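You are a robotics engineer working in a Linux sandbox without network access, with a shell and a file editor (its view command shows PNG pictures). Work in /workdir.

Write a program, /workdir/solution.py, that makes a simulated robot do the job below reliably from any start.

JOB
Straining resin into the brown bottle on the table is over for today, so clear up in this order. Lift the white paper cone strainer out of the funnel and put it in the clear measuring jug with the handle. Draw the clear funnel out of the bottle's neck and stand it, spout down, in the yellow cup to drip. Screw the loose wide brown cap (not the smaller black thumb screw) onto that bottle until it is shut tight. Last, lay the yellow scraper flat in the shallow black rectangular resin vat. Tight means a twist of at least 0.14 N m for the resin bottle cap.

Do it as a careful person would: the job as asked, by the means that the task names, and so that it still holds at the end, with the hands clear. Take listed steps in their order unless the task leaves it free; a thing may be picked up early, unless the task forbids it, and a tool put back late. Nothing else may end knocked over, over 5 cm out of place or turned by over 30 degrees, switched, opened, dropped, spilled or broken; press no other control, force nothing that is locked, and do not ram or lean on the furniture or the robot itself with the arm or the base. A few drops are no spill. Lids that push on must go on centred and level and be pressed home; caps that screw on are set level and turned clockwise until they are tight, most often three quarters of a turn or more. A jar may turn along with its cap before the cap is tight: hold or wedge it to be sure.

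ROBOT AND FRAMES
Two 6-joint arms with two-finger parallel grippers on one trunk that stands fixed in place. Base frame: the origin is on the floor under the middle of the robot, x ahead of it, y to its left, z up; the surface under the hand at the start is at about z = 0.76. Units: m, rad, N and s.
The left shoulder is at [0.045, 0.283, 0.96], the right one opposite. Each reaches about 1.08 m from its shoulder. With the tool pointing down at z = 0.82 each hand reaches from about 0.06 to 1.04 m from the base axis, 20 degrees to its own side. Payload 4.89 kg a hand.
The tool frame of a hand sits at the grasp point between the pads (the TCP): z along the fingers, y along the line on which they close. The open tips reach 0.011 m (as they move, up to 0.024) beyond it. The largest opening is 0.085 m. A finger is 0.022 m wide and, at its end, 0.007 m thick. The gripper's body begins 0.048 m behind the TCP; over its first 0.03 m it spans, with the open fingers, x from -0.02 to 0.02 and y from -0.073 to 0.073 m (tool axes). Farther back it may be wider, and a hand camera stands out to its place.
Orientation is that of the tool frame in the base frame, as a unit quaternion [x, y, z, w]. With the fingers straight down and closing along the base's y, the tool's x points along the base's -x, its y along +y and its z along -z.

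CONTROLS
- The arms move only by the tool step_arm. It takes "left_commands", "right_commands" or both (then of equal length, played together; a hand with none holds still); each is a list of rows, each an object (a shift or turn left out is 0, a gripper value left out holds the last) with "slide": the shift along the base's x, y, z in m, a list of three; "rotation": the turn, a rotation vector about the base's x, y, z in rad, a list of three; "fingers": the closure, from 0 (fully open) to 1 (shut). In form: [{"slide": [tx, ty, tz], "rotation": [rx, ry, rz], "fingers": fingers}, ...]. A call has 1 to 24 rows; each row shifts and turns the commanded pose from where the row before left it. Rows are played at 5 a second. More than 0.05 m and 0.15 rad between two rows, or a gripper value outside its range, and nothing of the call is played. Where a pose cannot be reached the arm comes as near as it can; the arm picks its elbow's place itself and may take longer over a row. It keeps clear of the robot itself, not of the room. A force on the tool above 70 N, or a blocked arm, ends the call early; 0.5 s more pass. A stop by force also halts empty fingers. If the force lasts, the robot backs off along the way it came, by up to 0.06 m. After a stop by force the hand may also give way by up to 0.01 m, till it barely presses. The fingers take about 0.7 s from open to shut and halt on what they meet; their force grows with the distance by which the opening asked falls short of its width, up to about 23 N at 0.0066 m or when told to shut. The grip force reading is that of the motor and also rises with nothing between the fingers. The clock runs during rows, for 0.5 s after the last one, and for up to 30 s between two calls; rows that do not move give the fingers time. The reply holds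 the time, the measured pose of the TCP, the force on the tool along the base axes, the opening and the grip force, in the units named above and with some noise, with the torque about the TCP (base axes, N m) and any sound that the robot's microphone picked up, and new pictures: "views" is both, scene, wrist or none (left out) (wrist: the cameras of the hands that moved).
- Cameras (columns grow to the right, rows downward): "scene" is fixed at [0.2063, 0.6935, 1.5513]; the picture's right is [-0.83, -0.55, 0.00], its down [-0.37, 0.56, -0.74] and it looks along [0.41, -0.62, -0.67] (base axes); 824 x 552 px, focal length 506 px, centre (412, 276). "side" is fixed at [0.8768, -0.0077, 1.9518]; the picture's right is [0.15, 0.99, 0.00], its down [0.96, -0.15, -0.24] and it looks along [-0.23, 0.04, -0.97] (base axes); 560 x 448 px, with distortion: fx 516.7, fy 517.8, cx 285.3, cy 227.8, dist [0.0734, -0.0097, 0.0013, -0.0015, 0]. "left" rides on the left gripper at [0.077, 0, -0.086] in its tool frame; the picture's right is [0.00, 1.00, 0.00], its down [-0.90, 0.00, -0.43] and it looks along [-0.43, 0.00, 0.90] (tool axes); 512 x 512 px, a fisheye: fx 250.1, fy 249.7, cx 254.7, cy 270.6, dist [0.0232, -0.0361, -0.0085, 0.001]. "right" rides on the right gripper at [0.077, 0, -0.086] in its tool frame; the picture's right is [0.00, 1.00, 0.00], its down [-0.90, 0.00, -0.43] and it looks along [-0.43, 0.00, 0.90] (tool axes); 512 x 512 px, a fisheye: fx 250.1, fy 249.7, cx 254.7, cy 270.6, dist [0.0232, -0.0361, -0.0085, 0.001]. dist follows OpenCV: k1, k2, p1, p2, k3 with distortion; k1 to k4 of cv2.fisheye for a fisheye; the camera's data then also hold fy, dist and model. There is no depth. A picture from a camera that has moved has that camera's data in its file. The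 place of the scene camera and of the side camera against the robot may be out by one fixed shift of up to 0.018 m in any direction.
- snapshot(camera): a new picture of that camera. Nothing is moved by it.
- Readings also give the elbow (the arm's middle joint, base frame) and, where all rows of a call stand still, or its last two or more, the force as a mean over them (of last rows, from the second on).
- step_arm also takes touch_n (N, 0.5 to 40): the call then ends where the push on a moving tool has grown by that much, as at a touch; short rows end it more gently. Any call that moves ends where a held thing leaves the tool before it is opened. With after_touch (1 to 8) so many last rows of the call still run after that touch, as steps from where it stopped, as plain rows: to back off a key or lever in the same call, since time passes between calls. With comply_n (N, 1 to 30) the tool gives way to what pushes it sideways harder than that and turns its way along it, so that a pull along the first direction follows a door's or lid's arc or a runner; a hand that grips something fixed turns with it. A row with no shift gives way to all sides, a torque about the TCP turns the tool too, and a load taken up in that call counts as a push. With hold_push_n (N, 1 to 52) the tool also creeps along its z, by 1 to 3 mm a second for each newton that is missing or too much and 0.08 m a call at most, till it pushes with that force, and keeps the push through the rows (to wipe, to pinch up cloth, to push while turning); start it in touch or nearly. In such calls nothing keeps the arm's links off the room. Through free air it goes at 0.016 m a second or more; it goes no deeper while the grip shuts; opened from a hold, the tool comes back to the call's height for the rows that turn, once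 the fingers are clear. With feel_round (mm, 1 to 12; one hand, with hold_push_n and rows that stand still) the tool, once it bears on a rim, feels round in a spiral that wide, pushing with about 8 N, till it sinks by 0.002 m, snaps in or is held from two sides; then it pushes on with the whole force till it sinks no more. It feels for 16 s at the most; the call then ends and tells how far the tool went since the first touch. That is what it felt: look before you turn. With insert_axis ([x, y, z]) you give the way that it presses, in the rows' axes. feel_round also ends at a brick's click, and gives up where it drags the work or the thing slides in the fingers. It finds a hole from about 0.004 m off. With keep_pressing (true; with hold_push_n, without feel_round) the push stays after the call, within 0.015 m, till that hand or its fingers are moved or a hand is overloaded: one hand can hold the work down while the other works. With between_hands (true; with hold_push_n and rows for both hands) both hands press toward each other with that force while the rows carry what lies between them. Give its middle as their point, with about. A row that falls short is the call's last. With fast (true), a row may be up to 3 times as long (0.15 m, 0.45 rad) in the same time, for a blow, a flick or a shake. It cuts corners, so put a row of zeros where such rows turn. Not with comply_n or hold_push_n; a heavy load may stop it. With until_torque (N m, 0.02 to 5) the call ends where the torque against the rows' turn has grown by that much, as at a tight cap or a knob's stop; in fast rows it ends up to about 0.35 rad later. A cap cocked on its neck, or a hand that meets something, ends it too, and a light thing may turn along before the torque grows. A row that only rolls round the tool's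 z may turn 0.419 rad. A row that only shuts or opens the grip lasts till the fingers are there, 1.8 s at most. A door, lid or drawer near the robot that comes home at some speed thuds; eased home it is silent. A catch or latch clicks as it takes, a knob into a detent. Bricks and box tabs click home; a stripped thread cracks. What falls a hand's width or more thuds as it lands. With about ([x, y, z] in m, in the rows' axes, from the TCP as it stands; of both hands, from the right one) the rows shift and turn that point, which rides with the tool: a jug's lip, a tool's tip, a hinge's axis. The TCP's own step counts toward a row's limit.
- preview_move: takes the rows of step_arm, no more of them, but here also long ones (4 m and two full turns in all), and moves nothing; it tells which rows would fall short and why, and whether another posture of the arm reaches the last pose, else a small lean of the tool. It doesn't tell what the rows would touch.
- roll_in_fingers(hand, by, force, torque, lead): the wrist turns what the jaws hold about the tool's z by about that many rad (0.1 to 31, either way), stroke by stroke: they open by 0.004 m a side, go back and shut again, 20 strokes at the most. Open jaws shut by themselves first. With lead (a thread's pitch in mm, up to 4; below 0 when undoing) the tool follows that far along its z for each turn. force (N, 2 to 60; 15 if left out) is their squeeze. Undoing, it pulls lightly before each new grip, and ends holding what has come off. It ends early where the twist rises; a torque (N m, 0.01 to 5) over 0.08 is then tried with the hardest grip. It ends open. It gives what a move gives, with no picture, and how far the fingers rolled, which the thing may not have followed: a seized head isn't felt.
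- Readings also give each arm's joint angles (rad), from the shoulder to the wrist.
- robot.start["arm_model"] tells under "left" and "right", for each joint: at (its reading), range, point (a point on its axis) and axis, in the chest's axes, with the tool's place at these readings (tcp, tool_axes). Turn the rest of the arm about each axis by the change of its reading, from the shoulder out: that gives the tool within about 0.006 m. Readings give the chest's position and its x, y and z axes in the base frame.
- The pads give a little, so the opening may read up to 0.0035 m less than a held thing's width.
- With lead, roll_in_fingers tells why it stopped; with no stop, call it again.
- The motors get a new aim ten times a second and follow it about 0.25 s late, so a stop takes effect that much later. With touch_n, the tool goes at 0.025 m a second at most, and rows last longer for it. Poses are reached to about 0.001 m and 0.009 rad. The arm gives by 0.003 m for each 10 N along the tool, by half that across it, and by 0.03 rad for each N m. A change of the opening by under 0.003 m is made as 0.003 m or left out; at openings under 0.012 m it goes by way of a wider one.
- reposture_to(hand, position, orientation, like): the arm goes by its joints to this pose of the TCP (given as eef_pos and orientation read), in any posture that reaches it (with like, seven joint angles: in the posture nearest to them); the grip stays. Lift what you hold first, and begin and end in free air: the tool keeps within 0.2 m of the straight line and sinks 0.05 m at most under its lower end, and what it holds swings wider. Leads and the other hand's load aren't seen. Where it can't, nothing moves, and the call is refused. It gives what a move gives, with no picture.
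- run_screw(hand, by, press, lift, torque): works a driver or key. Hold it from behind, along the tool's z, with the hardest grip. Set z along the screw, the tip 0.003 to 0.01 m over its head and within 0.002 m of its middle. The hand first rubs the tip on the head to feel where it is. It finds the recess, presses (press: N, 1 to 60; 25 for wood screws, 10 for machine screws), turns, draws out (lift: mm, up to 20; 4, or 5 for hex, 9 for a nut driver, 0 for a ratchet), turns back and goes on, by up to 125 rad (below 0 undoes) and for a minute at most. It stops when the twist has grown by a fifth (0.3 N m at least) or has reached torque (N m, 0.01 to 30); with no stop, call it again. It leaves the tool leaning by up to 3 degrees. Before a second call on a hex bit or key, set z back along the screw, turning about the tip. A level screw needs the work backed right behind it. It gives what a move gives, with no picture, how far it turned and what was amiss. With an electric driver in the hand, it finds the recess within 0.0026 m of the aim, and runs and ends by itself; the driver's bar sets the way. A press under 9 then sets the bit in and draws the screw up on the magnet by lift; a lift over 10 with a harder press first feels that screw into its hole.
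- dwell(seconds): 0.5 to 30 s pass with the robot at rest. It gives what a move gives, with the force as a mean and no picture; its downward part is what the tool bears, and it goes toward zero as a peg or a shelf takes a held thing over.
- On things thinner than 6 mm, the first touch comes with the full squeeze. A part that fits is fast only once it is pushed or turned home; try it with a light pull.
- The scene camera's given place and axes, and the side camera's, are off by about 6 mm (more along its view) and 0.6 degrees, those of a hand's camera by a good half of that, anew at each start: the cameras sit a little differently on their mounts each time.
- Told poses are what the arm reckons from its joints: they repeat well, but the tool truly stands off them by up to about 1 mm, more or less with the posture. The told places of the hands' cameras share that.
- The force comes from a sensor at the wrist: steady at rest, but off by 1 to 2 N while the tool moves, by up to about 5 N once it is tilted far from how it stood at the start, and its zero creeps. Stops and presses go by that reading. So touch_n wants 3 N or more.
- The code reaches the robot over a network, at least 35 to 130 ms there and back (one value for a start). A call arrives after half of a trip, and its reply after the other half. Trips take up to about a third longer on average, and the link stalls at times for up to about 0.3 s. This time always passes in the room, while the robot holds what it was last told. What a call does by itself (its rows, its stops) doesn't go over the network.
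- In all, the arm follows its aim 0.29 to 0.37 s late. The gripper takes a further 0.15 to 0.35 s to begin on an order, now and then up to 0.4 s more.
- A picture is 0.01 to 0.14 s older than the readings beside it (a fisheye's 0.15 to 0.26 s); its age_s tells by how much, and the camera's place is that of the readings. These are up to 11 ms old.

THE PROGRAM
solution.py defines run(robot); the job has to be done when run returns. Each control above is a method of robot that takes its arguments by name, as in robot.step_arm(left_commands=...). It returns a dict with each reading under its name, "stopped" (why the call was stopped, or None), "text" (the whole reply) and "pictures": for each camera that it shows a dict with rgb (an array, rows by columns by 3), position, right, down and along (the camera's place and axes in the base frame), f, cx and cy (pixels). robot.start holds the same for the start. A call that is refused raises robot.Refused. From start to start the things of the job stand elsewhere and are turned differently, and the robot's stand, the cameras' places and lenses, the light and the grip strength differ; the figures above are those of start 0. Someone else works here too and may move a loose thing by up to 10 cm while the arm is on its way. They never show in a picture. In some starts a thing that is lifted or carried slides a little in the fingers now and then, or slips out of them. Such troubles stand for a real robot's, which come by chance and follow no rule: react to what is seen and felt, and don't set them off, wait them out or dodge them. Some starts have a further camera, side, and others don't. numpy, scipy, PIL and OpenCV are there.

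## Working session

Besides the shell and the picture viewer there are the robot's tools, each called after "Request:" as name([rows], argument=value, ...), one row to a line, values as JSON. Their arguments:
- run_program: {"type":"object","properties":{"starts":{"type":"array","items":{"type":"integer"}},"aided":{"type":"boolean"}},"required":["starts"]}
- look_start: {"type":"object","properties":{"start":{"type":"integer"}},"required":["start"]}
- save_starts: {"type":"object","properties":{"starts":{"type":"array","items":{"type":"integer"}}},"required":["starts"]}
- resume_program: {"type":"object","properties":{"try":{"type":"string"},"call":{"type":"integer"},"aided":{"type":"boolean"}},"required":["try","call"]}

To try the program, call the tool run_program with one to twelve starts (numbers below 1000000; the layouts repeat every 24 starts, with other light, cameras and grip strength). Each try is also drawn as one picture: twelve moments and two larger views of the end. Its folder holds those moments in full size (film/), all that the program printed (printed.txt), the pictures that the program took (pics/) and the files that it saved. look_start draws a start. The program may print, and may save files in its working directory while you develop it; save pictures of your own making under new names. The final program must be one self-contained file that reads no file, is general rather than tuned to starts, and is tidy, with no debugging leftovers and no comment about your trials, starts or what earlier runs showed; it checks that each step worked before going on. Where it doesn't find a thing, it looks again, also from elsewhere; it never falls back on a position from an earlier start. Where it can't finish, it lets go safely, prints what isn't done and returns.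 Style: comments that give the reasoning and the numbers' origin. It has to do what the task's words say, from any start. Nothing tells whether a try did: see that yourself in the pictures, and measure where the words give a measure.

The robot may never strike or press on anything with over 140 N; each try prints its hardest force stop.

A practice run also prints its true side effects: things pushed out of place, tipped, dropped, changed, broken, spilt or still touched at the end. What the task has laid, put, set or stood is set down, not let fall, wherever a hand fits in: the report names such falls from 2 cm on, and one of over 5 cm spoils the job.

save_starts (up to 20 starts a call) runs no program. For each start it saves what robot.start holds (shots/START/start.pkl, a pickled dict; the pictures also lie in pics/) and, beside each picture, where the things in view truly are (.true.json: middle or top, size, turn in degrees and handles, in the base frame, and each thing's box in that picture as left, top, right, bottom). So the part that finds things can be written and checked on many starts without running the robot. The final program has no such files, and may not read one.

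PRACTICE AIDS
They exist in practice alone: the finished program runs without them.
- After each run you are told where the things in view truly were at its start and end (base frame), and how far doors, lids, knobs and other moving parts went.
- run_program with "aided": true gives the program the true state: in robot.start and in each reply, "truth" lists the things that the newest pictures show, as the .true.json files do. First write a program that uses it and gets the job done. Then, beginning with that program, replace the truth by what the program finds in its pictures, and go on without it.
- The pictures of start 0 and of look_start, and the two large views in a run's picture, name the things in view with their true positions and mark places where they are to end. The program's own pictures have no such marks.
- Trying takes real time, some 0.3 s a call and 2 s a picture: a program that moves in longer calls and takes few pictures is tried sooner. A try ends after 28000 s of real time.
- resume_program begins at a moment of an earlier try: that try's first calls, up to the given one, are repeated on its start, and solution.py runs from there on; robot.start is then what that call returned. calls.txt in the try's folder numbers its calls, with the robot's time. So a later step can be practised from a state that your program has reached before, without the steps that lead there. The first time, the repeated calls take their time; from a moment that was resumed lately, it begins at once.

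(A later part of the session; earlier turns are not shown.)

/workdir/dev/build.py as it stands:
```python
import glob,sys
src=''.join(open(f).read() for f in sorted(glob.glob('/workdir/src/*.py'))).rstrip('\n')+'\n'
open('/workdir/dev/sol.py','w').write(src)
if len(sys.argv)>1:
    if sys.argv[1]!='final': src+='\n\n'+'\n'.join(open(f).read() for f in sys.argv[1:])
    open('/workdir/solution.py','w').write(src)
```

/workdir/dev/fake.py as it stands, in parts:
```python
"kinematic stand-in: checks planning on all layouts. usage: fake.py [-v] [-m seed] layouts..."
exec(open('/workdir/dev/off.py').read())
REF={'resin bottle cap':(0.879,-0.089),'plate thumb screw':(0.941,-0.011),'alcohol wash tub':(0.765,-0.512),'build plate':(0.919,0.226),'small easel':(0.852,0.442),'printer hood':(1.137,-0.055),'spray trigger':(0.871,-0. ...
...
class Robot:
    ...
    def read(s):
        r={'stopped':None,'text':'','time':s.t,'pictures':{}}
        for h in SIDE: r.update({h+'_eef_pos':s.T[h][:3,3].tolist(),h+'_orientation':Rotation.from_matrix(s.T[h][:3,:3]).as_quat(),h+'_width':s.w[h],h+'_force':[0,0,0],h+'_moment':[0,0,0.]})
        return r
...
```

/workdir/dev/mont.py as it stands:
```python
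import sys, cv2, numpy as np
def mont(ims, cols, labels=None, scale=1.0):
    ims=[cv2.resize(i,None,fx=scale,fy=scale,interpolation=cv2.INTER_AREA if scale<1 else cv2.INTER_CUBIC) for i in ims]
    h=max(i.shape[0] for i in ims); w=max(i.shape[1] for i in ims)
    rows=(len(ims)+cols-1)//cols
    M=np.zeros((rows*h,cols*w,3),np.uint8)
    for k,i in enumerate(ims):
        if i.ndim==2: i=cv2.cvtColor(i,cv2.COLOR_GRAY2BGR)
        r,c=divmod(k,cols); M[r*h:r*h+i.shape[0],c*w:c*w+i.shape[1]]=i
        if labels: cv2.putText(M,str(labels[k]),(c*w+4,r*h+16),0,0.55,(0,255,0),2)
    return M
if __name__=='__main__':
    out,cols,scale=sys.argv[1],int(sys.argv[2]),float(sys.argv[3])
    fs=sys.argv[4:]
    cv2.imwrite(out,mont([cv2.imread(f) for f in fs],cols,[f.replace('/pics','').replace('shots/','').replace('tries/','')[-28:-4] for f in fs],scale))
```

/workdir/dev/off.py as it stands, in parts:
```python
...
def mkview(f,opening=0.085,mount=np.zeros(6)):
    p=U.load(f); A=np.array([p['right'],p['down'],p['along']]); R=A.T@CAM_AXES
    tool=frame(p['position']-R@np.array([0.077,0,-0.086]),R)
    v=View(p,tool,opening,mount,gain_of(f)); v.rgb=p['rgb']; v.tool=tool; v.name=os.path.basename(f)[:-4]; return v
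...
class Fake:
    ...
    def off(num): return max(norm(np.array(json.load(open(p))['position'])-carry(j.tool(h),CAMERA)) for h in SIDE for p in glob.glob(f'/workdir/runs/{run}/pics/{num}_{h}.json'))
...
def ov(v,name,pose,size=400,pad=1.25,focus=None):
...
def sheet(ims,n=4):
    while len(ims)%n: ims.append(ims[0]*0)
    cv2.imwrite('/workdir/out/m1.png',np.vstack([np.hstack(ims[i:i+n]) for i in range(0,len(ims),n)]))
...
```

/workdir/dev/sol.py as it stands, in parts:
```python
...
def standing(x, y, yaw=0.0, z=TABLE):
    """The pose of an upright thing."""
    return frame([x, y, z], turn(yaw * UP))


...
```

Request:
run_program(starts=[2016,2017,2018,2019,2020,2021,2022,2023,2024,2025,2026,2027])

```text
start 2016: the program ran to its end; ended at 452 s after 176 calls; force stops 0; side effects: none; picture: runs/036_start2016/film.png
truly, at the start (base frame, m): paint strainer middle [0.846, 0.03, 0.98], turned -44.0 degrees; measuring jug middle [0.587, 0.436, 0.832], turned 121.0 degrees; funnel middle [0.849, 0.027, 0.934], turned -44.0 degrees; plastic beaker top [0.521, -0.29, 0.764], turned -41.0 degrees; grey resin bottle middle [0.846, 0.03, 0.844], turned -85.0 degrees; plastic scraper middle [0.627, 0.021, 0.765], turned -130.0 degrees; vat top [0.688, -0.312, 0.764], turned 106.0 degrees; plastic cup middle [0.521, -0.29, 0.81], turned -41.0 degrees; resin vat middle [0.688, -0.312, 0.773], turned 106.0 degrees
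truly, at the end (base frame, m): paint strainer middle [0.596, 0.425, 0.889], turned -40.0 degrees; measuring jug middle [0.587, 0.436, 0.832], turned 121.0 degrees; funnel middle [0.524, -0.293, 0.835], turned -60.0 degrees; plastic beaker top [0.521, -0.29, 0.764], turned -41.0 degrees; grey resin bottle middle [0.845, 0.033, 0.844], turned -89.0 degrees; plastic scraper middle [0.687, -0.315, 0.767], turned 105.0 degrees; vat top [0.688, -0.312, 0.764], turned 106.0 degrees; plastic cup middle [0.521, -0.29, 0.81], turned -41.0 degrees; wash tub lid middle [0.765, -0.512, 0.852], turned -90.0 degrees
truly, parts that move: spray trigger turns from 0 (shut) to 26 (open) degrees: -0 at the start, -0 to -0 on the way, -0 at the end; easel back leg turns from 0 (shut) to 34 (open) degrees: -0 at the start, -0 to -0 on the way, -0 at the end; printer carriage slides from -88 (shut) to 55 (open) mm: -0 at the start, -0 to -0 on the way, -0 at the end; right vat clamp turns from 0 (shut) to 90 (open) degrees: 0 at the start, 0 to 0 on the way, 0 at the end; left vat clamp turns from 0 (shut) to 90 (open) degrees: 0 at the start, 0 to 0 on the way, 0 at the end; printer clean button slides from 0 (shut) to 2 (open) mm: -0 at the start, -0 to -0 on the way, -0 at the end; printer print button slides from 0 (shut) to 2 (open) mm: -0 at the start, -0 to -0 on the way, -0 at the end; printer home button slides from 0 (shut) to 2 (open) mm: -0 at the start, -0 to -0 on the way, -0 at the end

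start 2017: the program ran to its end; ended at 423 s after 164 calls; force stops 0; side effects: none; picture: runs/036_start2017/film.png
truly, at the start (base frame, m): paint strainer middle [0.739, 0.117, 0.98], turned -51.0 degrees; measuring jug middle [0.509, 0.161, 0.832], turned -89.0 degrees; funnel middle [0.742, 0.114, 0.934], turned -51.0 degrees; plastic beaker top [0.5, -0.067, 0.764], turned -57.0 degrees; grey resin bottle middle [0.739, 0.117, 0.844], turned -92.0 degrees; plastic scraper middle [0.795, -0.07, 0.765], turned -63.0 degrees; vat top [0.72, -0.272, 0.764], turned 47.0 degrees; plastic cup middle [0.5, -0.067, 0.81], turned -57.0 degrees
truly, at the end (base frame, m): paint strainer middle [0.511, 0.175, 0.891], turned -53.0 degrees; measuring jug middle [0.509, 0.161, 0.832], turned -89.0 degrees; funnel middle [0.502, -0.073, 0.835], turned -50.0 degrees; plastic beaker top [0.5, -0.067, 0.764], turned -57.0 degrees; grey resin bottle middle [0.737, 0.12, 0.844], turned -93.0 degrees; plastic scraper middle [0.723, -0.272, 0.767], turned -132.0 degrees; vat top [0.72, -0.272, 0.764], turned 47.0 degrees
truly, parts that move: spray trigger turns from 0 (shut) to 26 (open) degrees: -0 at the start, -0 to -0 on the way, -0 at the end; lamp swing arm turns from 0 (shut) to 80 (open) degrees: 0 at the start, 0 to 0 on the way, 0 at the end; right vat clamp turns from 0 (shut) to 90 (open) degrees: 0 at the start, 0 to 0 on the way, 0 at the end; printer power switch slides from 0 (shut) to 9 (open) mm: -0 at the start, -0 to -0 on the way, -0 at the end; printer print button slides from 0 (shut) to 2 (open) mm: -0 at the start, -0 to -0 on the way, -0 at the end; printer clean button slides from 0 (shut) to 2 (open) mm: -0 at the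 start, -0 to -0 on the way, -0 at the end; middle table drawer slides from 0 (shut) to 330 (open) mm: 0 at the start, 0 to 0 on the way, 0 at the end; left table drawer slides from 0 (shut) to 330 (open) mm: 0 at the start, 0 to 0 on the way, 0 at the end

start 2018: the program ran to its end; ended at 297 s after 115 calls; force stops 0; side effects: none; picture: runs/036_start2018/film.png
truly, at the start (base frame, m): paint strainer middle [0.655, 0.124, 0.98], turned -81.0 degrees; measuring jug middle [0.455, 0.243, 0.832], turned -96.0 degrees; funnel middle [0.656, 0.119, 0.934], turned -81.0 degrees; plastic beaker top [0.624, -0.033, 0.764], turned 77.0 degrees; grey resin bottle middle [0.655, 0.124, 0.844], turned -123.0 degrees; plastic scraper middle [0.725, -0.166, 0.765], turned -177.0 degrees; vat top [0.555, -0.23, 0.764], turned -75.0 degrees; resin vat middle [0.555, -0.23, 0.773], turned -75.0 degrees; plastic cup middle [0.624, -0.033, 0.81], turned 77.0 degrees
truly, at the end (base frame, m): paint strainer middle [0.455, 0.256, 0.89], turned -70.0 degrees; measuring jug middle [0.455, 0.243, 0.832], turned -96.0 degrees; funnel middle [0.624, -0.038, 0.835], turned -74.0 degrees; plastic beaker top [0.624, -0.033, 0.764], turned 77.0 degrees; grey resin bottle middle [0.653, 0.127, 0.844], turned -122.0 degrees; plastic scraper middle [0.555, -0.232, 0.767], turned 105.0 degrees; vat top [0.555, -0.23, 0.764], turned -75.0 degrees; wash tub lid middle [0.715, -0.512, 0.852], turned -90.0 degrees; resin bottle cap middle [0.653, 0.127, 0.921], turned -175.0 degrees; spray trigger middle [0.821, -0.466, 0.924], turned to -0.0 degrees (shut 0.0, open 26.0); resin vat middle [0.555, -0.23, 0.773], turned -75.0 degrees
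truly, parts that move: spray trigger turns from 0 (shut) to 26 (open) degrees: -0 at the start, -0 to -0 on the way, -0 at the end; easel back leg turns from 0 (shut) to 34 (open) degrees: -0 at the start, -0 to -0 on the way, -0 at the end; lamp swing arm turns from 0 (shut) to 80 (open) degrees: 0 at the start, 0 to 0 on the way, 0 at the end; left table drawer slides from 0 (shut) to 330 (open) mm: 0 at the start, 0 to 0 on the way, 0 at the end; printer print button slides from 0 (shut) to 2 (open) mm: -0 at the start, -0 to -0 on the way, -0 at the end; printer clean button slides from 0 (shut) to 2 (open) mm: -0 at the start, -0 to -0 on the way, -0 at the end; middle table drawer slides from 0 (shut) to 330 (open) mm: 0 at the start, 0 to 0 on the way, 0 at the end; printer power switch slides from 0 (shut) to 9 (open) mm: -0 at the start, -0 to -0 on the way, -0 at the end

start 2019: the program ran to its end; ended at 345 s after 142 calls; force stops 0; side effects: none; picture: runs/036_start2019/film.png
truly, at the start (base frame, m): paint strainer middle [0.814, 0.066, 0.98], turned -145.0 degrees; measuring jug middle [0.658, 0.497, 0.832], turned -165.0 degrees; funnel middle [0.81, 0.063, 0.934], turned -145.0 degrees; plastic beaker top [0.659, 0.065, 0.764], turned 150.0 degrees; grey resin bottle middle [0.814, 0.066, 0.844], turned 173.0 degrees; plastic scraper middle [0.757, -0.112, 0.765], turned 126.0 degrees; vat top [0.885, -0.307, 0.764], turned 5.0 degrees
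truly, at the end (base frame, m): paint strainer middle [0.67, 0.5, 0.889], turned -140.0 degrees; measuring jug middle [0.658, 0.497, 0.832], turned -165.0 degrees; funnel middle [0.655, 0.064, 0.835], turned -139.0 degrees; plastic beaker top [0.659, 0.065, 0.764], turned 150.0 degrees; grey resin bottle middle [0.815, 0.066, 0.844], turned 168.0 degrees; plastic scraper middle [0.885, -0.307, 0.767], turned -175.0 degrees; vat top [0.885, -0.307, 0.764], turned 5.0 degrees
truly, parts that move: spray trigger turns from 0 (shut) to 26 (open) degrees: -0 at the start, -0 to -0 on the way, -0 at the end; left vat clamp turns from 0 (shut) to 90 (open) degrees: 0 at the start, 0 to 0 on the way, 0 at the end; easel back leg turns from 0 (shut) to 34 (open) degrees: -0 at the start, -0 to -0 on the way, -0 at the end; printer carriage slides from -88 (shut) to 55 (open) mm: -0 at the start, -0 to -0 on the way, -0 at the end; right vat clamp turns from 0 (shut) to 90 (open) degrees: 0 at the start, 0 to 0 on the way, 0 at the end; printer home button slides from 0 (shut) to 2 (open) mm: -0 at the start, -0 to -0 on the way, -0 at the end; printer clean button slides from 0 (shut) to 2 (open) mm: -0 at the start, -0 to -0 on the way, -0 at the end; printer up button slides from 0 (shut) to 2 (open) mm: -0 at the start, -0 to -0 on the way, -0 at the end

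start 2020: the program ran to its end; ended at 320 s after 121 calls; force stops 0; side effects: none; picture: runs/036_start2020/film.png
truly, at the start (base frame, m): paint strainer middle [0.728, 0.108, 0.98], turned -89.0 degrees; measuring jug middle [0.627, 0.4, 0.832], turned -82.0 degrees; funnel middle [0.728, 0.103, 0.934], turned -89.0 degrees; plastic beaker top [0.534, -0.043, 0.764], turned -36.0 degrees; grey resin bottle middle [0.728, 0.108, 0.844], turned -130.0 degrees; plastic scraper middle [0.855, -0.093, 0.765], turned -103.0 degrees; vat top [0.727, -0.281, 0.764], turned -1.0 degrees; plastic cup middle [0.534, -0.043, 0.81], turned -36.0 degrees; resin vat middle [0.727, -0.281, 0.773], turned -1.0 degrees
truly, at the end (base frame, m): paint strainer middle [0.625, 0.413, 0.889], turned -92.0 degrees; measuring jug middle [0.627, 0.4, 0.832], turned -82.0 degrees; funnel middle [0.531, -0.047, 0.835], turned -88.0 degrees; plastic beaker top [0.534, -0.043, 0.764], turned -36.0 degrees; grey resin bottle middle [0.728, 0.108, 0.844], turned -130.0 degrees; plastic scraper middle [0.728, -0.282, 0.767], turned 179.0 degrees; vat top [0.727, -0.281, 0.764], turned -1.0 degrees
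truly, parts that move: spray trigger turns from 0 (shut) to 26 (open) degrees: -0 at the start, -0 to -0 on the way, -0 at the end; middle table drawer slides from 0 (shut) to 330 (open) mm: 0 at the start, 0 to 0 on the way, 0 at the end; easel back leg turns from 0 (shut) to 34 (open) degrees: -0 at the start, -0 to -0 on the way, -0 at the end; printer print button slides from 0 (shut) to 2 (open) mm: -0 at the start, -0 to -0 on the way, -0 at the end; printer power switch slides from 0 (shut) to 9 (open) mm: -0 at the start, -0 to -0 on the way, -0 at the end; right vat clamp turns from 0 (shut) to 90 (open) degrees: 0 at the start, 0 to 0 on the way, 0 at the end; printer clean button slides from 0 (shut) to 2 (open) mm: -0 at the start, -0 to -0 on the way, -0 at the end; left table drawer slides from 0 (shut) to 330 (open) mm: 0 at the start, 0 to 0 on the way, 0 at the end

start 2021: the program ran to its end; ended at 316 s after 126 calls; force stops 0; side effects: none; picture: runs/036_start2021/film.png
truly, at the start (base frame, m): paint strainer middle [0.754, 0.099, 0.98], turned -164.0 degrees; measuring jug middle [0.501, 0.224, 0.832], turned -94.0 degrees; funnel middle [0.75, 0.098, 0.934], turned -164.0 degrees; plastic beaker top [0.643, 0.099, 0.764], turned -160.0 degrees; grey resin bottle middle [0.754, 0.099, 0.844], turned 154.0 degrees; plastic scraper middle [0.693, -0.083, 0.765], turned -129.0 degrees; vat top [0.555, -0.34, 0.764], turned 149.0 degrees; resin vat middle [0.555, -0.34, 0.773], turned 149.0 degrees; spray trigger middle [0.871, -0.416, 0.924], turned to -0.0 degrees (shut 0.0, open 26.0); wash tub lid middle [0.765, -0.462, 0.852], turned -90.0 degrees
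truly, at the end (base frame, m): paint strainer middle [0.501, 0.24, 0.89], turned -161.0 degrees; measuring jug middle [0.501, 0.224, 0.832], turned -94.0 degrees; funnel middle [0.638, 0.096, 0.835], turned 177.0 degrees; plastic beaker top [0.643, 0.099, 0.764], turned -160.0 degrees; grey resin bottle middle [0.753, 0.098, 0.844], turned 156.0 degrees; plastic scraper middle [0.555, -0.34, 0.767], turned 148.0 degrees; vat top [0.555, -0.34, 0.764], turned 149.0 degrees; resin vat middle [0.555, -0.34, 0.773], turned 149.0 degrees; wash tub lid middle [0.765, -0.462, 0.852], turned -90.0 degrees
truly, parts that move: spray trigger turns from 0 (shut) to 26 (open) degrees: -0 at the start, -0 to -0 on the way, -0 at the end; easel back leg turns from 0 (shut) to 34 (open) degrees: -0 at the start, -0 to -0 on the way, -0 at the end; left vat clamp turns from 0 (shut) to 90 (open) degrees: 0 at the start, 0 to 0 on the way, 0 at the end; printer carriage slides from -88 (shut) to 55 (open) mm: -0 at the start, -0 to -0 on the way, -0 at the end; right vat clamp turns from 0 (shut) to 90 (open) degrees: 0 at the start, 0 to 0 on the way, 0 at the end; printer home button slides from 0 (shut) to 2 (open) mm: -0 at the start, -0 to -0 on the way, -0 at the end; printer clean button slides from 0 (shut) to 2 (open) mm: -0 at the start, -0 to -0 on the way, -0 at the end; printer print button slides from 0 (shut) to 2 (open) mm: -0 at the start, -0 to -0 on the way, -0 at the end

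start 2022: the program ran to its end; ended at 367 s after 147 calls; force stops 0; side effects: none; picture: runs/036_start2022/film.png
truly, at the start (base frame, m): paint strainer middle [0.896, 0.055, 0.98], turned -154.0 degrees; measuring jug middle [0.68, 0.134, 0.832], turned 165.0 degrees; funnel middle [0.892, 0.053, 0.934], turned -154.0 degrees; plastic beaker top [0.564, -0.018, 0.764], turned -52.0 degrees; grey resin bottle middle [0.896, 0.055, 0.844], turned 164.0 degrees; plastic scraper middle [0.945, -0.206, 0.765], turned -156.0 degrees; vat top [0.654, -0.296, 0.764], turned 145.0 degrees; resin vat middle [0.654, -0.296, 0.773], turned 145.0 degrees; plastic cup middle [0.564, -0.018, 0.81], turned -52.0 degrees
truly, at the end (base frame, m): paint strainer middle [0.695, 0.133, 0.891], turned -163.0 degrees; measuring jug middle [0.68, 0.134, 0.832], turned 165.0 degrees; funnel middle [0.561, -0.021, 0.835], turned -121.0 degrees; plastic beaker top [0.564, -0.018, 0.764], turned -52.0 degrees; grey resin bottle middle [0.896, 0.056, 0.844], turned 160.0 degrees; plastic scraper middle [0.654, -0.296, 0.767], turned 145.0 degrees; vat top [0.654, -0.296, 0.764], turned 145.0 degrees
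truly, parts that move: spray trigger turns from 0 (shut) to 26 (open) degrees: -0 at the start, -0 to -0 on the way, -0 at the end; printer carriage slides from -88 (shut) to 55 (open) mm: -0 at the start, -0 to -0 on the way, -0 at the end; right vat clamp turns from 0 (shut) to 90 (open) degrees: 0 at the start, 0 to 0 on the way, 0 at the end; left vat clamp turns from 0 (shut) to 90 (open) degrees: 0 at the start, 0 to 0 on the way, 0 at the end; printer clean button slides from 0 (shut) to 2 (open) mm: -0 at the start, -0 to -0 on the way, -0 at the end; printer home button slides from 0 (shut) to 2 (open) mm: -0 at the start, -0 to -0 on the way, -0 at the end; printer print button slides from 0 (shut) to 2 (open) mm: -0 at the start, -0 to -0 on the way, -0 at the end; printer up button slides from 0 (shut) to 2 (open) mm: -0 at the start, -0 to -0 on the way, -0 at the end

start 2023: the program ran to its end; ended at 378 s after 139 calls; force stops 0; side effects: none; picture: runs/036_start2023/film.png
truly, at the start (base frame, m): paint strainer middle [0.86, -0.191, 0.98], turned 30.0 degrees; measuring jug middle [0.679, 0.292, 0.832], turned 9.0 degrees; funnel middle [0.864, -0.189, 0.934], turned 30.0 degrees; plastic beaker top [0.607, 0.034, 0.764], turned 94.0 degrees; grey resin bottle middle [0.86, -0.191, 0.844], turned -11.0 degrees; plastic scraper middle [0.775, -0.053, 0.765], turned 108.0 degrees; vat top [0.626, -0.262, 0.764], turned -41.0 degrees
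truly, at the end (base frame, m): paint strainer middle [0.666, 0.29, 0.891], turned 67.0 degrees; measuring jug middle [0.679, 0.292, 0.832], turned 9.0 degrees; funnel middle [0.608, 0.036, 0.835], turned 55.0 degrees; plastic beaker top [0.607, 0.034, 0.764], turned 94.0 degrees; grey resin bottle middle [0.86, -0.19, 0.844], turned -17.0 degrees; plastic scraper middle [0.628, -0.263, 0.767], turned 139.0 degrees; vat top [0.626, -0.262, 0.764], turned -41.0 degrees; wash tub lid middle [0.765, -0.462, 0.852], turned -90.0 degrees
truly, parts that move: spray trigger turns from 0 (shut) to 26 (open) degrees: -0 at the start, -0 to -0 on the way, -0 at the end; easel back leg turns from 0 (shut) to 34 (open) degrees: -0 at the start, -0 to -0 on the way, -0 at the end; lamp swing arm turns from 0 (shut) to 80 (open) degrees: 0 at the start, 0 to 0 on the way, 0 at the end; right vat clamp turns from 0 (shut) to 90 (open) degrees: 0 at the start, 0 to 0 on the way, 0 at the end; printer power switch slides from 0 (shut) to 9 (open) mm: -0 at the start, -0 to -0 on the way, -0 at the end; left table drawer slides from 0 (shut) to 330 (open) mm: 0 at the start, 0 to 0 on the way, 0 at the end; printer clean button slides from 0 (shut) to 2 (open) mm: -0 at the start, -0 to -0 on the way, -0 at the end; printer home button slides from 0 (shut) to 2 (open) mm: -0 at the start, -0 to -0 on the way, -0 at the end

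start 2024: the program ran to its end; ended at 318 s after 120 calls; force stops 0; side effects: none; picture: runs/036_start2024/film.png
truly, at the start (base frame, m): paint strainer middle [0.686, 0.105, 0.98], turned -75.0 degrees; measuring jug middle [0.604, 0.593, 0.832], turned -157.0 degrees; funnel middle [0.687, 0.101, 0.934], turned -75.0 degrees; plastic beaker top [0.553, 0.109, 0.764], turned -98.0 degrees; grey resin bottle middle [0.686, 0.105, 0.844], turned -117.0 degrees; plastic scraper middle [0.754, -0.073, 0.765], turned -51.0 degrees; vat top [0.858, -0.261, 0.764], turned -70.0 degrees; plastic cup middle [0.553, 0.109, 0.81], turned -98.0 degrees
truly, at the end (base frame, m): paint strainer middle [0.619, 0.6, 0.891], turned -75.0 degrees; measuring jug middle [0.604, 0.593, 0.832], turned -157.0 degrees; funnel middle [0.554, 0.103, 0.835], turned -75.0 degrees; plastic beaker top [0.553, 0.109, 0.764], turned -98.0 degrees; grey resin bottle middle [0.685, 0.104, 0.844], turned -115.0 degrees; plastic scraper middle [0.858, -0.261, 0.767], turned -71.0 degrees; vat top [0.858, -0.261, 0.764], turned -70.0 degrees; wash tub lid middle [0.765, -0.462, 0.852], turned -90.0 degrees
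truly, parts that move: spray trigger turns from 0 (shut) to 26 (open) degrees: -0 at the start, -0 to -0 on the way, -0 at the end; easel back leg turns from 0 (shut) to 34 (open) degrees: -0 at the start, -0 to -0 on the way, -0 at the end; left table drawer slides from 0 (shut) to 330 (open) mm: 0 at the start, 0 to 0 on the way, 0 at the end; middle table drawer slides from 0 (shut) to 330 (open) mm: 0 at the start, 0 to 0 on the way, 0 at the end; printer power switch slides from 0 (shut) to 9 (open) mm: -0 at the start, -0 to -0 on the way, -0 at the end; printer print button slides from 0 (shut) to 2 (open) mm: -0 at the start, -0 to -0 on the way, -0 at the end; right vat clamp turns from 0 (shut) to 90 (open) degrees: 0 at the start, 0 to 0 on the way, 0 at the end; printer clean button slides from 0 (shut) to 2 (open) mm: -0 at the start, -0 to -0 on the way, -0 at the end

start 2025: the program ran to its end; ended at 357 s after 137 calls; force stops 0; side effects: none; picture: runs/036_start2025/film.png
truly, at the start (base frame, m): paint strainer middle [0.73, 0.052, 0.98], turned 82.0 degrees; measuring jug middle [0.499, 0.46, 0.832], turned 22.0 degrees; funnel middle [0.731, 0.056, 0.934], turned 82.0 degrees; plastic beaker top [0.532, -0.323, 0.764], turned 22.0 degrees; grey resin bottle middle [0.73, 0.052, 0.844], turned 41.0 degrees; plastic scraper middle [0.541, 0.02, 0.765], turned 128.0 degrees; vat top [0.76, -0.208, 0.764], turned 9.0 degrees; plastic cup middle [0.532, -0.323, 0.81], turned 22.0 degrees
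truly, at the end (base frame, m): paint strainer middle [0.483, 0.455, 0.891], turned 75.0 degrees; measuring jug middle [0.499, 0.46, 0.832], turned 22.0 degrees; funnel middle [0.53, -0.319, 0.835], turned 90.0 degrees; grey resin bottle middle [0.731, 0.056, 0.844], turned 31.0 degrees; plastic scraper middle [0.76, -0.208, 0.767], turned -171.0 degrees; vat top [0.76, -0.208, 0.764], turned 9.0 degrees; plastic cup middle [0.532, -0.323, 0.81], turned 22.0 degrees; wash tub lid middle [0.715, -0.512, 0.852], turned -90.0 degrees; spray trigger middle [0.821, -0.466, 0.924], turned to -0.0 degrees (shut 0.0, open 26.0)
truly, parts that move: spray trigger turns from 0 (shut) to 26 (open) degrees: -0 at the start, -0 to -0 on the way, -0 at the end; easel back leg turns from 0 (shut) to 34 (open) degrees: -0 at the start, -0 to -0 on the way, -0 at the end; lamp swing arm turns from 0 (shut) to 80 (open) degrees: 0 at the start, 0 to 0 on the way, 0 at the end; right vat clamp turns from 0 (shut) to 90 (open) degrees: 0 at the start, 0 to 0 on the way, 0 at the end; printer power switch slides from 0 (shut) to 9 (open) mm: -0 at the start, -0 to -0 on the way, -0 at the end; left vat clamp turns from 0 (shut) to 90 (open) degrees: 0 at the start, 0 to 0 on the way, 0 at the end; printer carriage slides from -88 (shut) to 55 (open) mm: -0 at the start, -0 to -0 on the way, -0 at the end; left table drawer slides from 0 (shut) to 330 (open) mm: 0 at the start, 0 to 0 on the way, 0 at the end

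start 2026: the program ran to its end; ended at 326 s after 121 calls; force stops 0; side effects: none; picture: runs/036_start2026/film.png
truly, at the start (base frame, m): paint strainer middle [0.85, 0.05, 0.98], turned 145.0 degrees; measuring jug middle [0.559, 0.284, 0.832], turned 79.0 degrees; funnel middle [0.846, 0.052, 0.934], turned 145.0 degrees; plastic beaker top [0.507, 0.061, 0.764], turned -3.0 degrees; grey resin bottle middle [0.85, 0.05, 0.844], turned 104.0 degrees; plastic scraper middle [0.746, 0.014, 0.765], turned -75.0 degrees; vat top [0.837, -0.293, 0.764], turned 14.0 degrees; plastic cup middle [0.507, 0.061, 0.81], turned -3.0 degrees
truly, at the end (base frame, m): paint strainer middle [0.555, 0.27, 0.89], turned 146.0 degrees; measuring jug middle [0.559, 0.284, 0.832], turned 79.0 degrees; funnel middle [0.502, 0.061, 0.835], turned 149.0 degrees; plastic beaker top [0.507, 0.061, 0.764], turned -3.0 degrees; grey resin bottle middle [0.85, 0.05, 0.844], turned 105.0 degrees; plastic scraper middle [0.837, -0.294, 0.767], turned -166.0 degrees; vat top [0.837, -0.293, 0.764], turned 14.0 degrees; wash tub lid middle [0.765, -0.512, 0.852], turned -90.0 degrees
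truly, parts that move: spray trigger turns from 0 (shut) to 26 (open) degrees: -0 at the start, -0 to -0 on the way, -0 at the end; easel back leg turns from 0 (shut) to 34 (open) degrees: -0 at the start, -0 to -0 on the way, -0 at the end; printer carriage slides from -88 (shut) to 55 (open) mm: -0 at the start, -0 to -0 on the way, -0 at the end; right vat clamp turns from 0 (shut) to 90 (open) degrees: 0 at the start, 0 to 0 on the way, 0 at the end; left vat clamp turns from 0 (shut) to 90 (open) degrees: 0 at the start, 0 to 0 on the way, 0 at the end; printer clean button slides from 0 (shut) to 2 (open) mm: -0 at the start, -0 to -0 on the way, -0 at the end; printer home button slides from 0 (shut) to 2 (open) mm: -0 at the start, -0 to -0 on the way, -0 at the end; printer print button slides from 0 (shut) to 2 (open) mm: -0 at the start, -0 to -0 on the way, -0 at the end

start 2027: the program ran to its end; ended at 490 s after 182 calls; force stops 0; side effects: none; picture: runs/036_start2027/film.png
truly, at the start (base frame, m): paint strainer middle [0.845, 0.0, 0.98], turned -125.0 degrees; measuring jug middle [0.576, 0.332, 0.832], turned -29.0 degrees; funnel middle [0.842, -0.004, 0.934], turned -125.0 degrees; plastic beaker top [0.655, -0.124, 0.764], turned 135.0 degrees; grey resin bottle middle [0.845, 0.0, 0.844], turned -167.0 degrees; plastic scraper middle [0.699, 0.027, 0.765], turned -88.0 degrees; vat top [0.849, -0.21, 0.764], turned -180.0 degrees; plastic cup middle [0.655, -0.124, 0.81], turned 135.0 degrees
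truly, at the end (base frame, m): paint strainer middle [0.565, 0.339, 0.89], turned 107.0 degrees; measuring jug middle [0.576, 0.332, 0.832], turned -29.0 degrees; funnel middle [0.65, -0.122, 0.835], turned -173.0 degrees; plastic beaker top [0.655, -0.124, 0.764], turned 135.0 degrees; grey resin bottle middle [0.857, -0.008, 0.844], turned -168.0 degrees; plastic scraper middle [0.851, -0.21, 0.767], turned -180.0 degrees; vat top [0.849, -0.21, 0.764], turned -180.0 degrees
truly, parts that move: spray trigger turns from 0 (shut) to 26 (open) degrees: -0 at the start, -0 to -0 on the way, -0 at the end; easel back leg turns from 0 (shut) to 34 (open) degrees: -0 at the start, -0 to -0 on the way, -0 at the end; right vat clamp turns from 0 (shut) to 90 (open) degrees: 0 at the start, 0 to 0 on the way, 0 at the end; printer carriage slides from -88 (shut) to 55 (open) mm: -0 at the start, -0 to -0 on the way, -0 at the end; printer print button slides from 0 (shut) to 2 (open) mm: -0 at the start, -0 to -0 on the way, -0 at the end; printer power switch slides from 0 (shut) to 9 (open) mm: -0 at the start, -0 to -0 on the way, -0 at the end; printer clean button slides from 0 (shut) to 2 (open) mm: -0 at the start, -0 to -0 on the way, -0 at the end; lamp swing arm turns from 0 (shut) to 80 (open) degrees: 0 at the start, 0 to 0 on the way, 0 at the end
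```

View /workdir/runs/036_start2027/film.png

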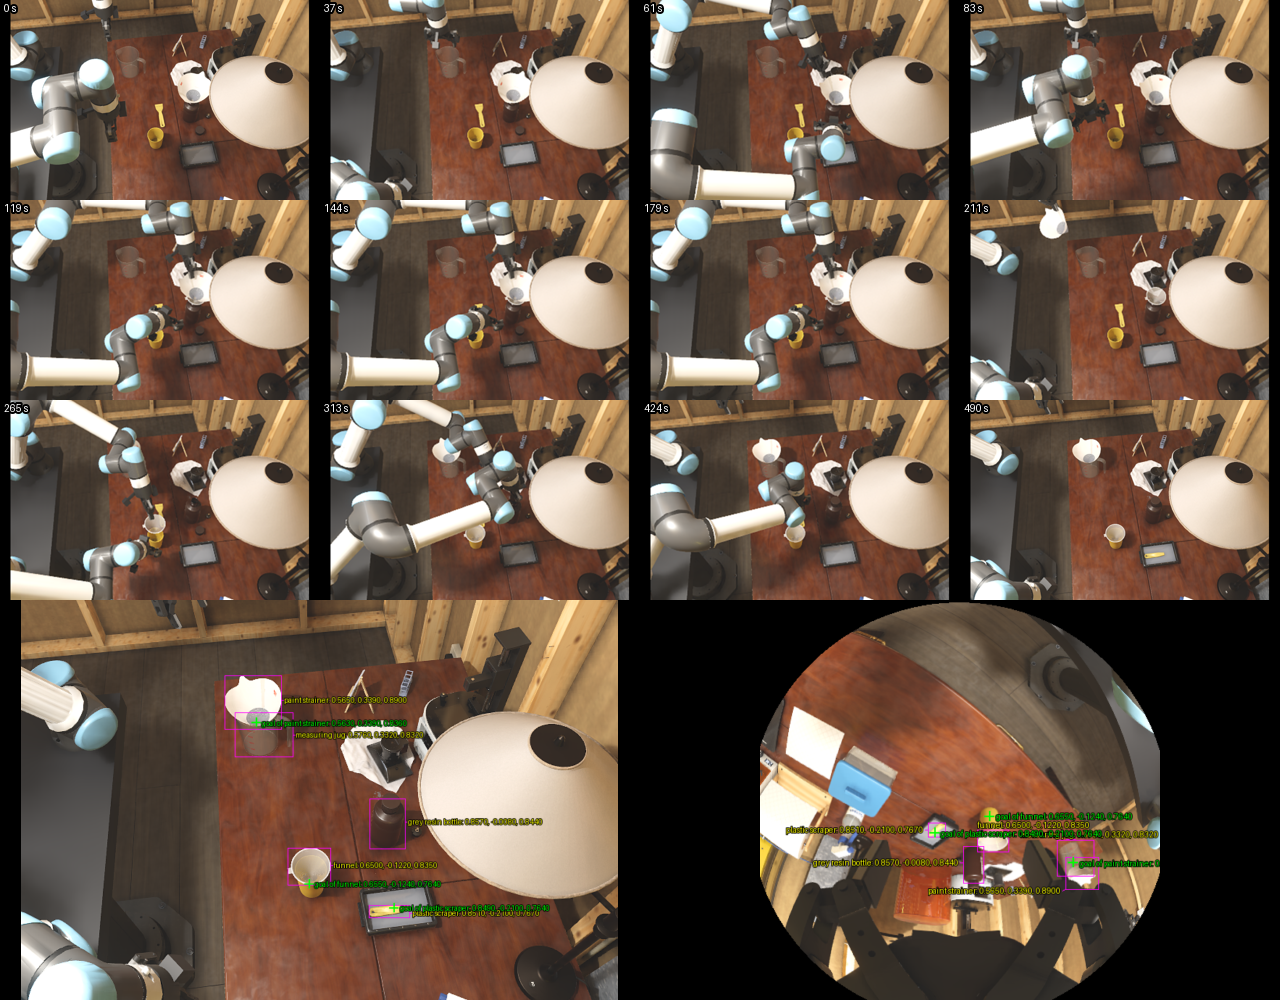

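```bash
cd /workdir && ls runs/036_start2027 runs/036_start2027/film; cat runs/036_start20*/printed.txt | head; for r in runs/036_start20*; do echo $r $(grep -c roll_in $r/calls.txt) $(grep -c dwell $r/calls.txt) $(ls $r/pics/*.png | wc -l); done; python -c "
import cv2;print(cv2.imread('runs/036_start2027/film.png').shape)"
```

```text
runs/036_start2027:
calls.txt
film
film.png
pics
printed.txt
solution.py

runs/036_start2027/film:
00_0s.png
01_37s.png
02_61s.png
03_83s.png
04_119s.png
05_144s.png
06_179s.png
07_211s.png
08_265s.png
09_313s.png
10_424s.png
11_490s.png
runs/036_start2016 1 2 115
runs/036_start2017 1 1 98
runs/036_start2018 1 1 70
runs/036_start2019 1 1 92
runs/036_start2020 1 1 74
runs/036_start2021 1 1 76
runs/036_start2022 1 2 88
runs/036_start2023 1 1 85
runs/036_start2024 1 1 70
runs/036_start2025 1 1 86
runs/036_start2026 1 2 69
runs/036_start2027 1 11 102
(1000, 1280, 3)
```

```bash
cd /workdir && python dev/build.py dev/hook.py
```

```text
(no output)
```

Request:
run_program(starts=[2027,2016,2017], aided=true)

```text
start 2027: the program ran to its end; ended at 340 s after 125 calls; force stops 0; side effects: none; picture: runs/037_start2027/film.png
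truly, at the start (base frame, m): paint strainer middle [0.845, 0.0, 0.98], turned -125.0 degrees; measuring jug middle [0.576, 0.332, 0.832], turned -29.0 degrees; funnel middle [0.842, -0.004, 0.934], turned -125.0 degrees; plastic beaker top [0.655, -0.124, 0.764], turned 135.0 degrees; grey resin bottle middle [0.845, 0.0, 0.844], turned -167.0 degrees; plastic scraper middle [0.699, 0.027, 0.765], turned -88.0 degrees; vat top [0.849, -0.21, 0.764], turned -180.0 degrees; plastic cup middle [0.655, -0.124, 0.81], turned 135.0 degrees
truly, at the end (base frame, m): paint strainer middle [0.562, 0.338, 0.891], turned -126.0 degrees; measuring jug middle [0.576, 0.332, 0.832], turned -29.0 degrees; funnel middle [0.651, -0.127, 0.835], turned -121.0 degrees; plastic beaker top [0.655, -0.124, 0.764], turned 135.0 degrees; grey resin bottle middle [0.847, 0.001, 0.844], turned -166.0 degrees; plastic scraper middle [0.852, -0.21, 0.767], turned 0.0 degrees; vat top [0.849, -0.21, 0.764], turned -180.0 degrees
truly, parts that move: spray trigger turns from 0 (shut) to 26 (open) degrees: -0 at the start, -0 to -0 on the way, -0 at the end; easel back leg turns from 0 (shut) to 34 (open) degrees: -0 at the start, -0 to -0 on the way, -0 at the end; right vat clamp turns from 0 (shut) to 90 (open) degrees: 0 at the start, 0 to 0 on the way, 0 at the end; printer carriage slides from -88 (shut) to 55 (open) mm: -0 at the start, -0 to -0 on the way, -0 at the end; printer print button slides from 0 (shut) to 2 (open) mm: -0 at the start, -0 to -0 on the way, -0 at the end; printer power switch slides from 0 (shut) to 9 (open) mm: -0 at the start, -0 to -0 on the way, -0 at the end; printer clean button slides from 0 (shut) to 2 (open) mm: -0 at the start, -0 to -0 on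 the way, -0 at the end; lamp swing arm turns from 0 (shut) to 80 (open) degrees: 0 at the start, 0 to 0 on the way, 0 at the end

start 2016: the program ran to its end; ended at 329 s after 123 calls; force stops 0; side effects: none; picture: runs/037_start2016/film.png
truly, at the start (base frame, m): paint strainer middle [0.846, 0.03, 0.98], turned -44.0 degrees; measuring jug middle [0.587, 0.436, 0.832], turned 121.0 degrees; funnel middle [0.849, 0.027, 0.934], turned -44.0 degrees; plastic beaker top [0.521, -0.29, 0.764], turned -41.0 degrees; grey resin bottle middle [0.846, 0.03, 0.844], turned -85.0 degrees; plastic scraper middle [0.627, 0.021, 0.765], turned -130.0 degrees; vat top [0.688, -0.312, 0.764], turned 106.0 degrees; plastic cup middle [0.521, -0.29, 0.81], turned -41.0 degrees; resin vat middle [0.688, -0.312, 0.773], turned 106.0 degrees
truly, at the end (base frame, m): paint strainer middle [0.596, 0.425, 0.889], turned -39.0 degrees; measuring jug middle [0.587, 0.436, 0.832], turned 122.0 degrees; funnel middle [0.526, -0.297, 0.835], turned -62.0 degrees; plastic beaker top [0.521, -0.291, 0.764], turned -42.0 degrees; grey resin bottle middle [0.846, 0.032, 0.844], turned -90.0 degrees; plastic scraper middle [0.688, -0.314, 0.767], turned 106.0 degrees; vat top [0.688, -0.312, 0.764], turned 106.0 degrees; plastic cup middle [0.521, -0.291, 0.81], turned -42.0 degrees; wash tub lid middle [0.765, -0.512, 0.852], turned -90.0 degrees
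truly, parts that move: spray trigger turns from 0 (shut) to 26 (open) degrees: -0 at the start, -0 to -0 on the way, -0 at the end; easel back leg turns from 0 (shut) to 34 (open) degrees: -0 at the start, -0 to -0 on the way, -0 at the end; printer carriage slides from -88 (shut) to 55 (open) mm: -0 at the start, -0 to -0 on the way, -0 at the end; right vat clamp turns from 0 (shut) to 90 (open) degrees: 0 at the start, 0 to 0 on the way, 0 at the end; left vat clamp turns from 0 (shut) to 90 (open) degrees: 0 at the start, 0 to 0 on the way, 0 at the end; printer clean button slides from 0 (shut) to 2 (open) mm: -0 at the start, -0 to -0 on the way, -0 at the end; printer print button slides from 0 (shut) to 2 (open) mm: -0 at the start, -0 to -0 on the way, -0 at the end; printer home button slides from 0 (shut) to 2 (open) mm: -0 at the start, -0 to -0 on the way, -0 at the end

start 2017: the program ran to its end; ended at 413 s after 159 calls; force stops 0; side effects: none; picture: runs/037_start2017/film.png
truly, at the start (base frame, m): paint strainer middle [0.739, 0.117, 0.98], turned -51.0 degrees; measuring jug middle [0.509, 0.161, 0.832], turned -89.0 degrees; funnel middle [0.742, 0.114, 0.934], turned -51.0 degrees; plastic beaker top [0.5, -0.067, 0.764], turned -57.0 degrees; grey resin bottle middle [0.739, 0.117, 0.844], turned -92.0 degrees; plastic scraper middle [0.795, -0.07, 0.765], turned -63.0 degrees; vat top [0.72, -0.272, 0.764], turned 47.0 degrees; plastic cup middle [0.5, -0.067, 0.81], turned -57.0 degrees
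truly, at the end (base frame, m): paint strainer middle [0.511, 0.175, 0.891], turned -51.0 degrees; measuring jug middle [0.509, 0.161, 0.832], turned -89.0 degrees; funnel middle [0.5, -0.072, 0.835], turned -59.0 degrees; plastic beaker top [0.5, -0.067, 0.764], turned -57.0 degrees; grey resin bottle middle [0.737, 0.117, 0.844], turned -86.0 degrees; plastic scraper middle [0.721, -0.271, 0.767], turned -132.0 degrees; vat top [0.72, -0.272, 0.764], turned 47.0 degrees
truly, parts that move: spray trigger turns from 0 (shut) to 26 (open) degrees: -0 at the start, -0 to -0 on the way, -0 at the end; lamp swing arm turns from 0 (shut) to 80 (open) degrees: 0 at the start, 0 to 0 on the way, 0 at the end; right vat clamp turns from 0 (shut) to 90 (open) degrees: 0 at the start, 0 to 0 on the way, 0 at the end; printer power switch slides from 0 (shut) to 9 (open) mm: -0 at the start, -0 to -0 on the way, -0 at the end; printer print button slides from 0 (shut) to 2 (open) mm: -0 at the start, -0 to -0 on the way, -0 at the end; printer clean button slides from 0 (shut) to 2 (open) mm: -0 at the start, -0 to -0 on the way, -0 at the end; middle table drawer slides from 0 (shut) to 330 (open) mm: 0 at the start, 0 to 0 on the way, 0 at the end; left table drawer slides from 0 (shut) to 330 (open) mm: 0 at the start, 0 to 0 on the way, 0 at the end
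```

```bash
cd /workdir && cp /tmp/final_v1.py solution.py; python dev/lg.py 037 | cut -c1-200 | head -80
```

```text
== 037_start2016
   #17 t62 funnel_seated () -> False [0.901, 1.0] [0.16 0.42 0.69 0.  ]
   plan stra:l funn:l cap:r left:l3.3 righ:r3.4 roll7.5 scra:r
== 037_start2017
   #17 t64 funnel_seated () -> False [0.895, 0.991] [0.52 0.7  0.51 0.  ]
   #20 t73 funnel_seated () -> False [0.894, 0.99] [0.5  0.71 0.55 0.  ]
   #23 t82 funnel_seated () -> False [0.893, 0.989] [0.49 0.7  0.38 0.  ]
   #26 t91 funnel_seated () -> False [0.892, 0.988] [0.47 0.46 0.18 0.  ]
   #90 move (cap) RAISED Trouble('the cap does not rest properly in the bottle')
   #95 t235 grip (left cap . 0.066) -> False w 0.0648
   #99 t240 spot (cap) -> 0.714 cap [0.734, 0.117, 0.92] tilt 3 yaw -0 | err [-3, 0, 5] tilt 0 yaw -90.0
   plan stra:l funn:l cap:r cap:l cap:l left:l9.5 righ:r4.5 roll7.6 scra:r
== 037_start2027
   #17 t63 funnel_seated () -> False [0.906, 1.006] [0.28 0.49 0.69 0.51]
   #29 t93 check_load (left) -> 0.635 strainer [0.562, 0.332, 0.888] tilt 2 yaw 54 | err [-1, -5, 1] tilt 3 yaw -125.0 w 0.0018
   #76 t189 spot (bottle) -> 0.416 bottle [0.846, 0.003, 0.76] tilt 0 yaw -0 | err [0, 2, 0] tilt 0 yaw -166.0
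   plan stra:l funn:l cap:r left:l6.9 righ:r8.9 roll7.5 scra:r
```

```bash
cd /workdir && sed -n 6,62p runs/036_start2027/calls.txt | awk '{printf "%s:%s:%s  ",$1,$2,$4}'; ls runs/036_start2027/pics/*.png | xargs -n1 basename | head -52 | tr '\n' ' '; cat > /tmp/a.py <<'EOF'
exec(open('/workdir/dev/off.py').read())
F=sorted(glob.glob('runs/036_start2027/pics/*.png'))[12:44]
ims=[]
for f in F:
    v=mkview(f); im=ov(v,'funnel',standing(0.857,-0.008,0,0.891),200,1.0,(np.array([0.85,0,0.96]),0.09)); cv2.putText(im,v.name,(2,14),0,0.5,(0,255,255),1); ims.append(im)
sheet(ims,8)
EOF
python /tmp/a.py
```

```text
6:36.9:step_arm  7:39.7:step_arm  8:40.7:step_arm  9:43.1:step_arm  10:44.0:step_arm  11:46.5:step_arm  12:47.4:step_arm  13:49.0:step_arm  14:53.3:step_arm  15:55.0:step_arm  16:60.6:dwell  17:61.3:step_arm  18:65.2:step_arm  19:69.5:step_arm  20:71.8:step_arm  21:75.2:step_arm  22:77.7:step_arm  23:79.8:step_arm  24:83.4:step_arm  25:94.8:step_arm  26:98.0:step_arm  27:98.9:step_arm  28:101.5:step_arm  29:102.5:step_arm  30:105.3:step_arm  31:106.2:step_arm  32:107.9:step_arm  33:111.2:step_arm  34:112.9:step_arm  35:118.6:dwell  36:119.5:step_arm  37:121.5:step_arm  38:127.1:dwell  39:128.0:step_arm  40:130.0:step_arm  41:135.6:dwell  42:136.6:step_arm  43:138.5:step_arm  44:144.2:dwell  45:145.1:step_arm  46:147.1:step_arm  47:152.7:dwell  48:153.7:step_arm  49:155.7:step_arm  50:161.3:dwell  51:162.2:step_arm  52:164.2:step_arm  53:169.8:dwell  54:170.7:step_arm  55:172.8:step_arm  56:178.4:dwell  57:179.4:step_arm  58:181.4:step_arm  59:187.0:dwell  60:188.0:step_arm  61:189.9:step_arm  62:195.6:dwell  000_left.png 000_right.png 000_scene.png 000_side.png 001_left.png 001_right.png 002_left.png 002_right.png 004_left.png 004_right.png 005_left.png 005_right.png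 006_left.png 006_right.png 011_left.png 014_left.png 016_left.png 024_right.png 028_left.png 028_right.png 029_left.png 029_right.png 031_left.png 031_right.png 032_left.png 032_right.png 033_left.png 033_right.png 038_left.png 041_left.png 043_left.png 050_right.png 054_right.png 058_right.png 062_right.png 066_right.png 070_right.png 074_right.png 077_right.png 081_right.png 085_right.png 092_left.png 096_left.png 096_right.png 100_left.png 100_right.png 102_left.png 102_right.png 105_left.png 105_right.png 109_left.png 111_left.png xargs: basename: terminated by signal 13
```

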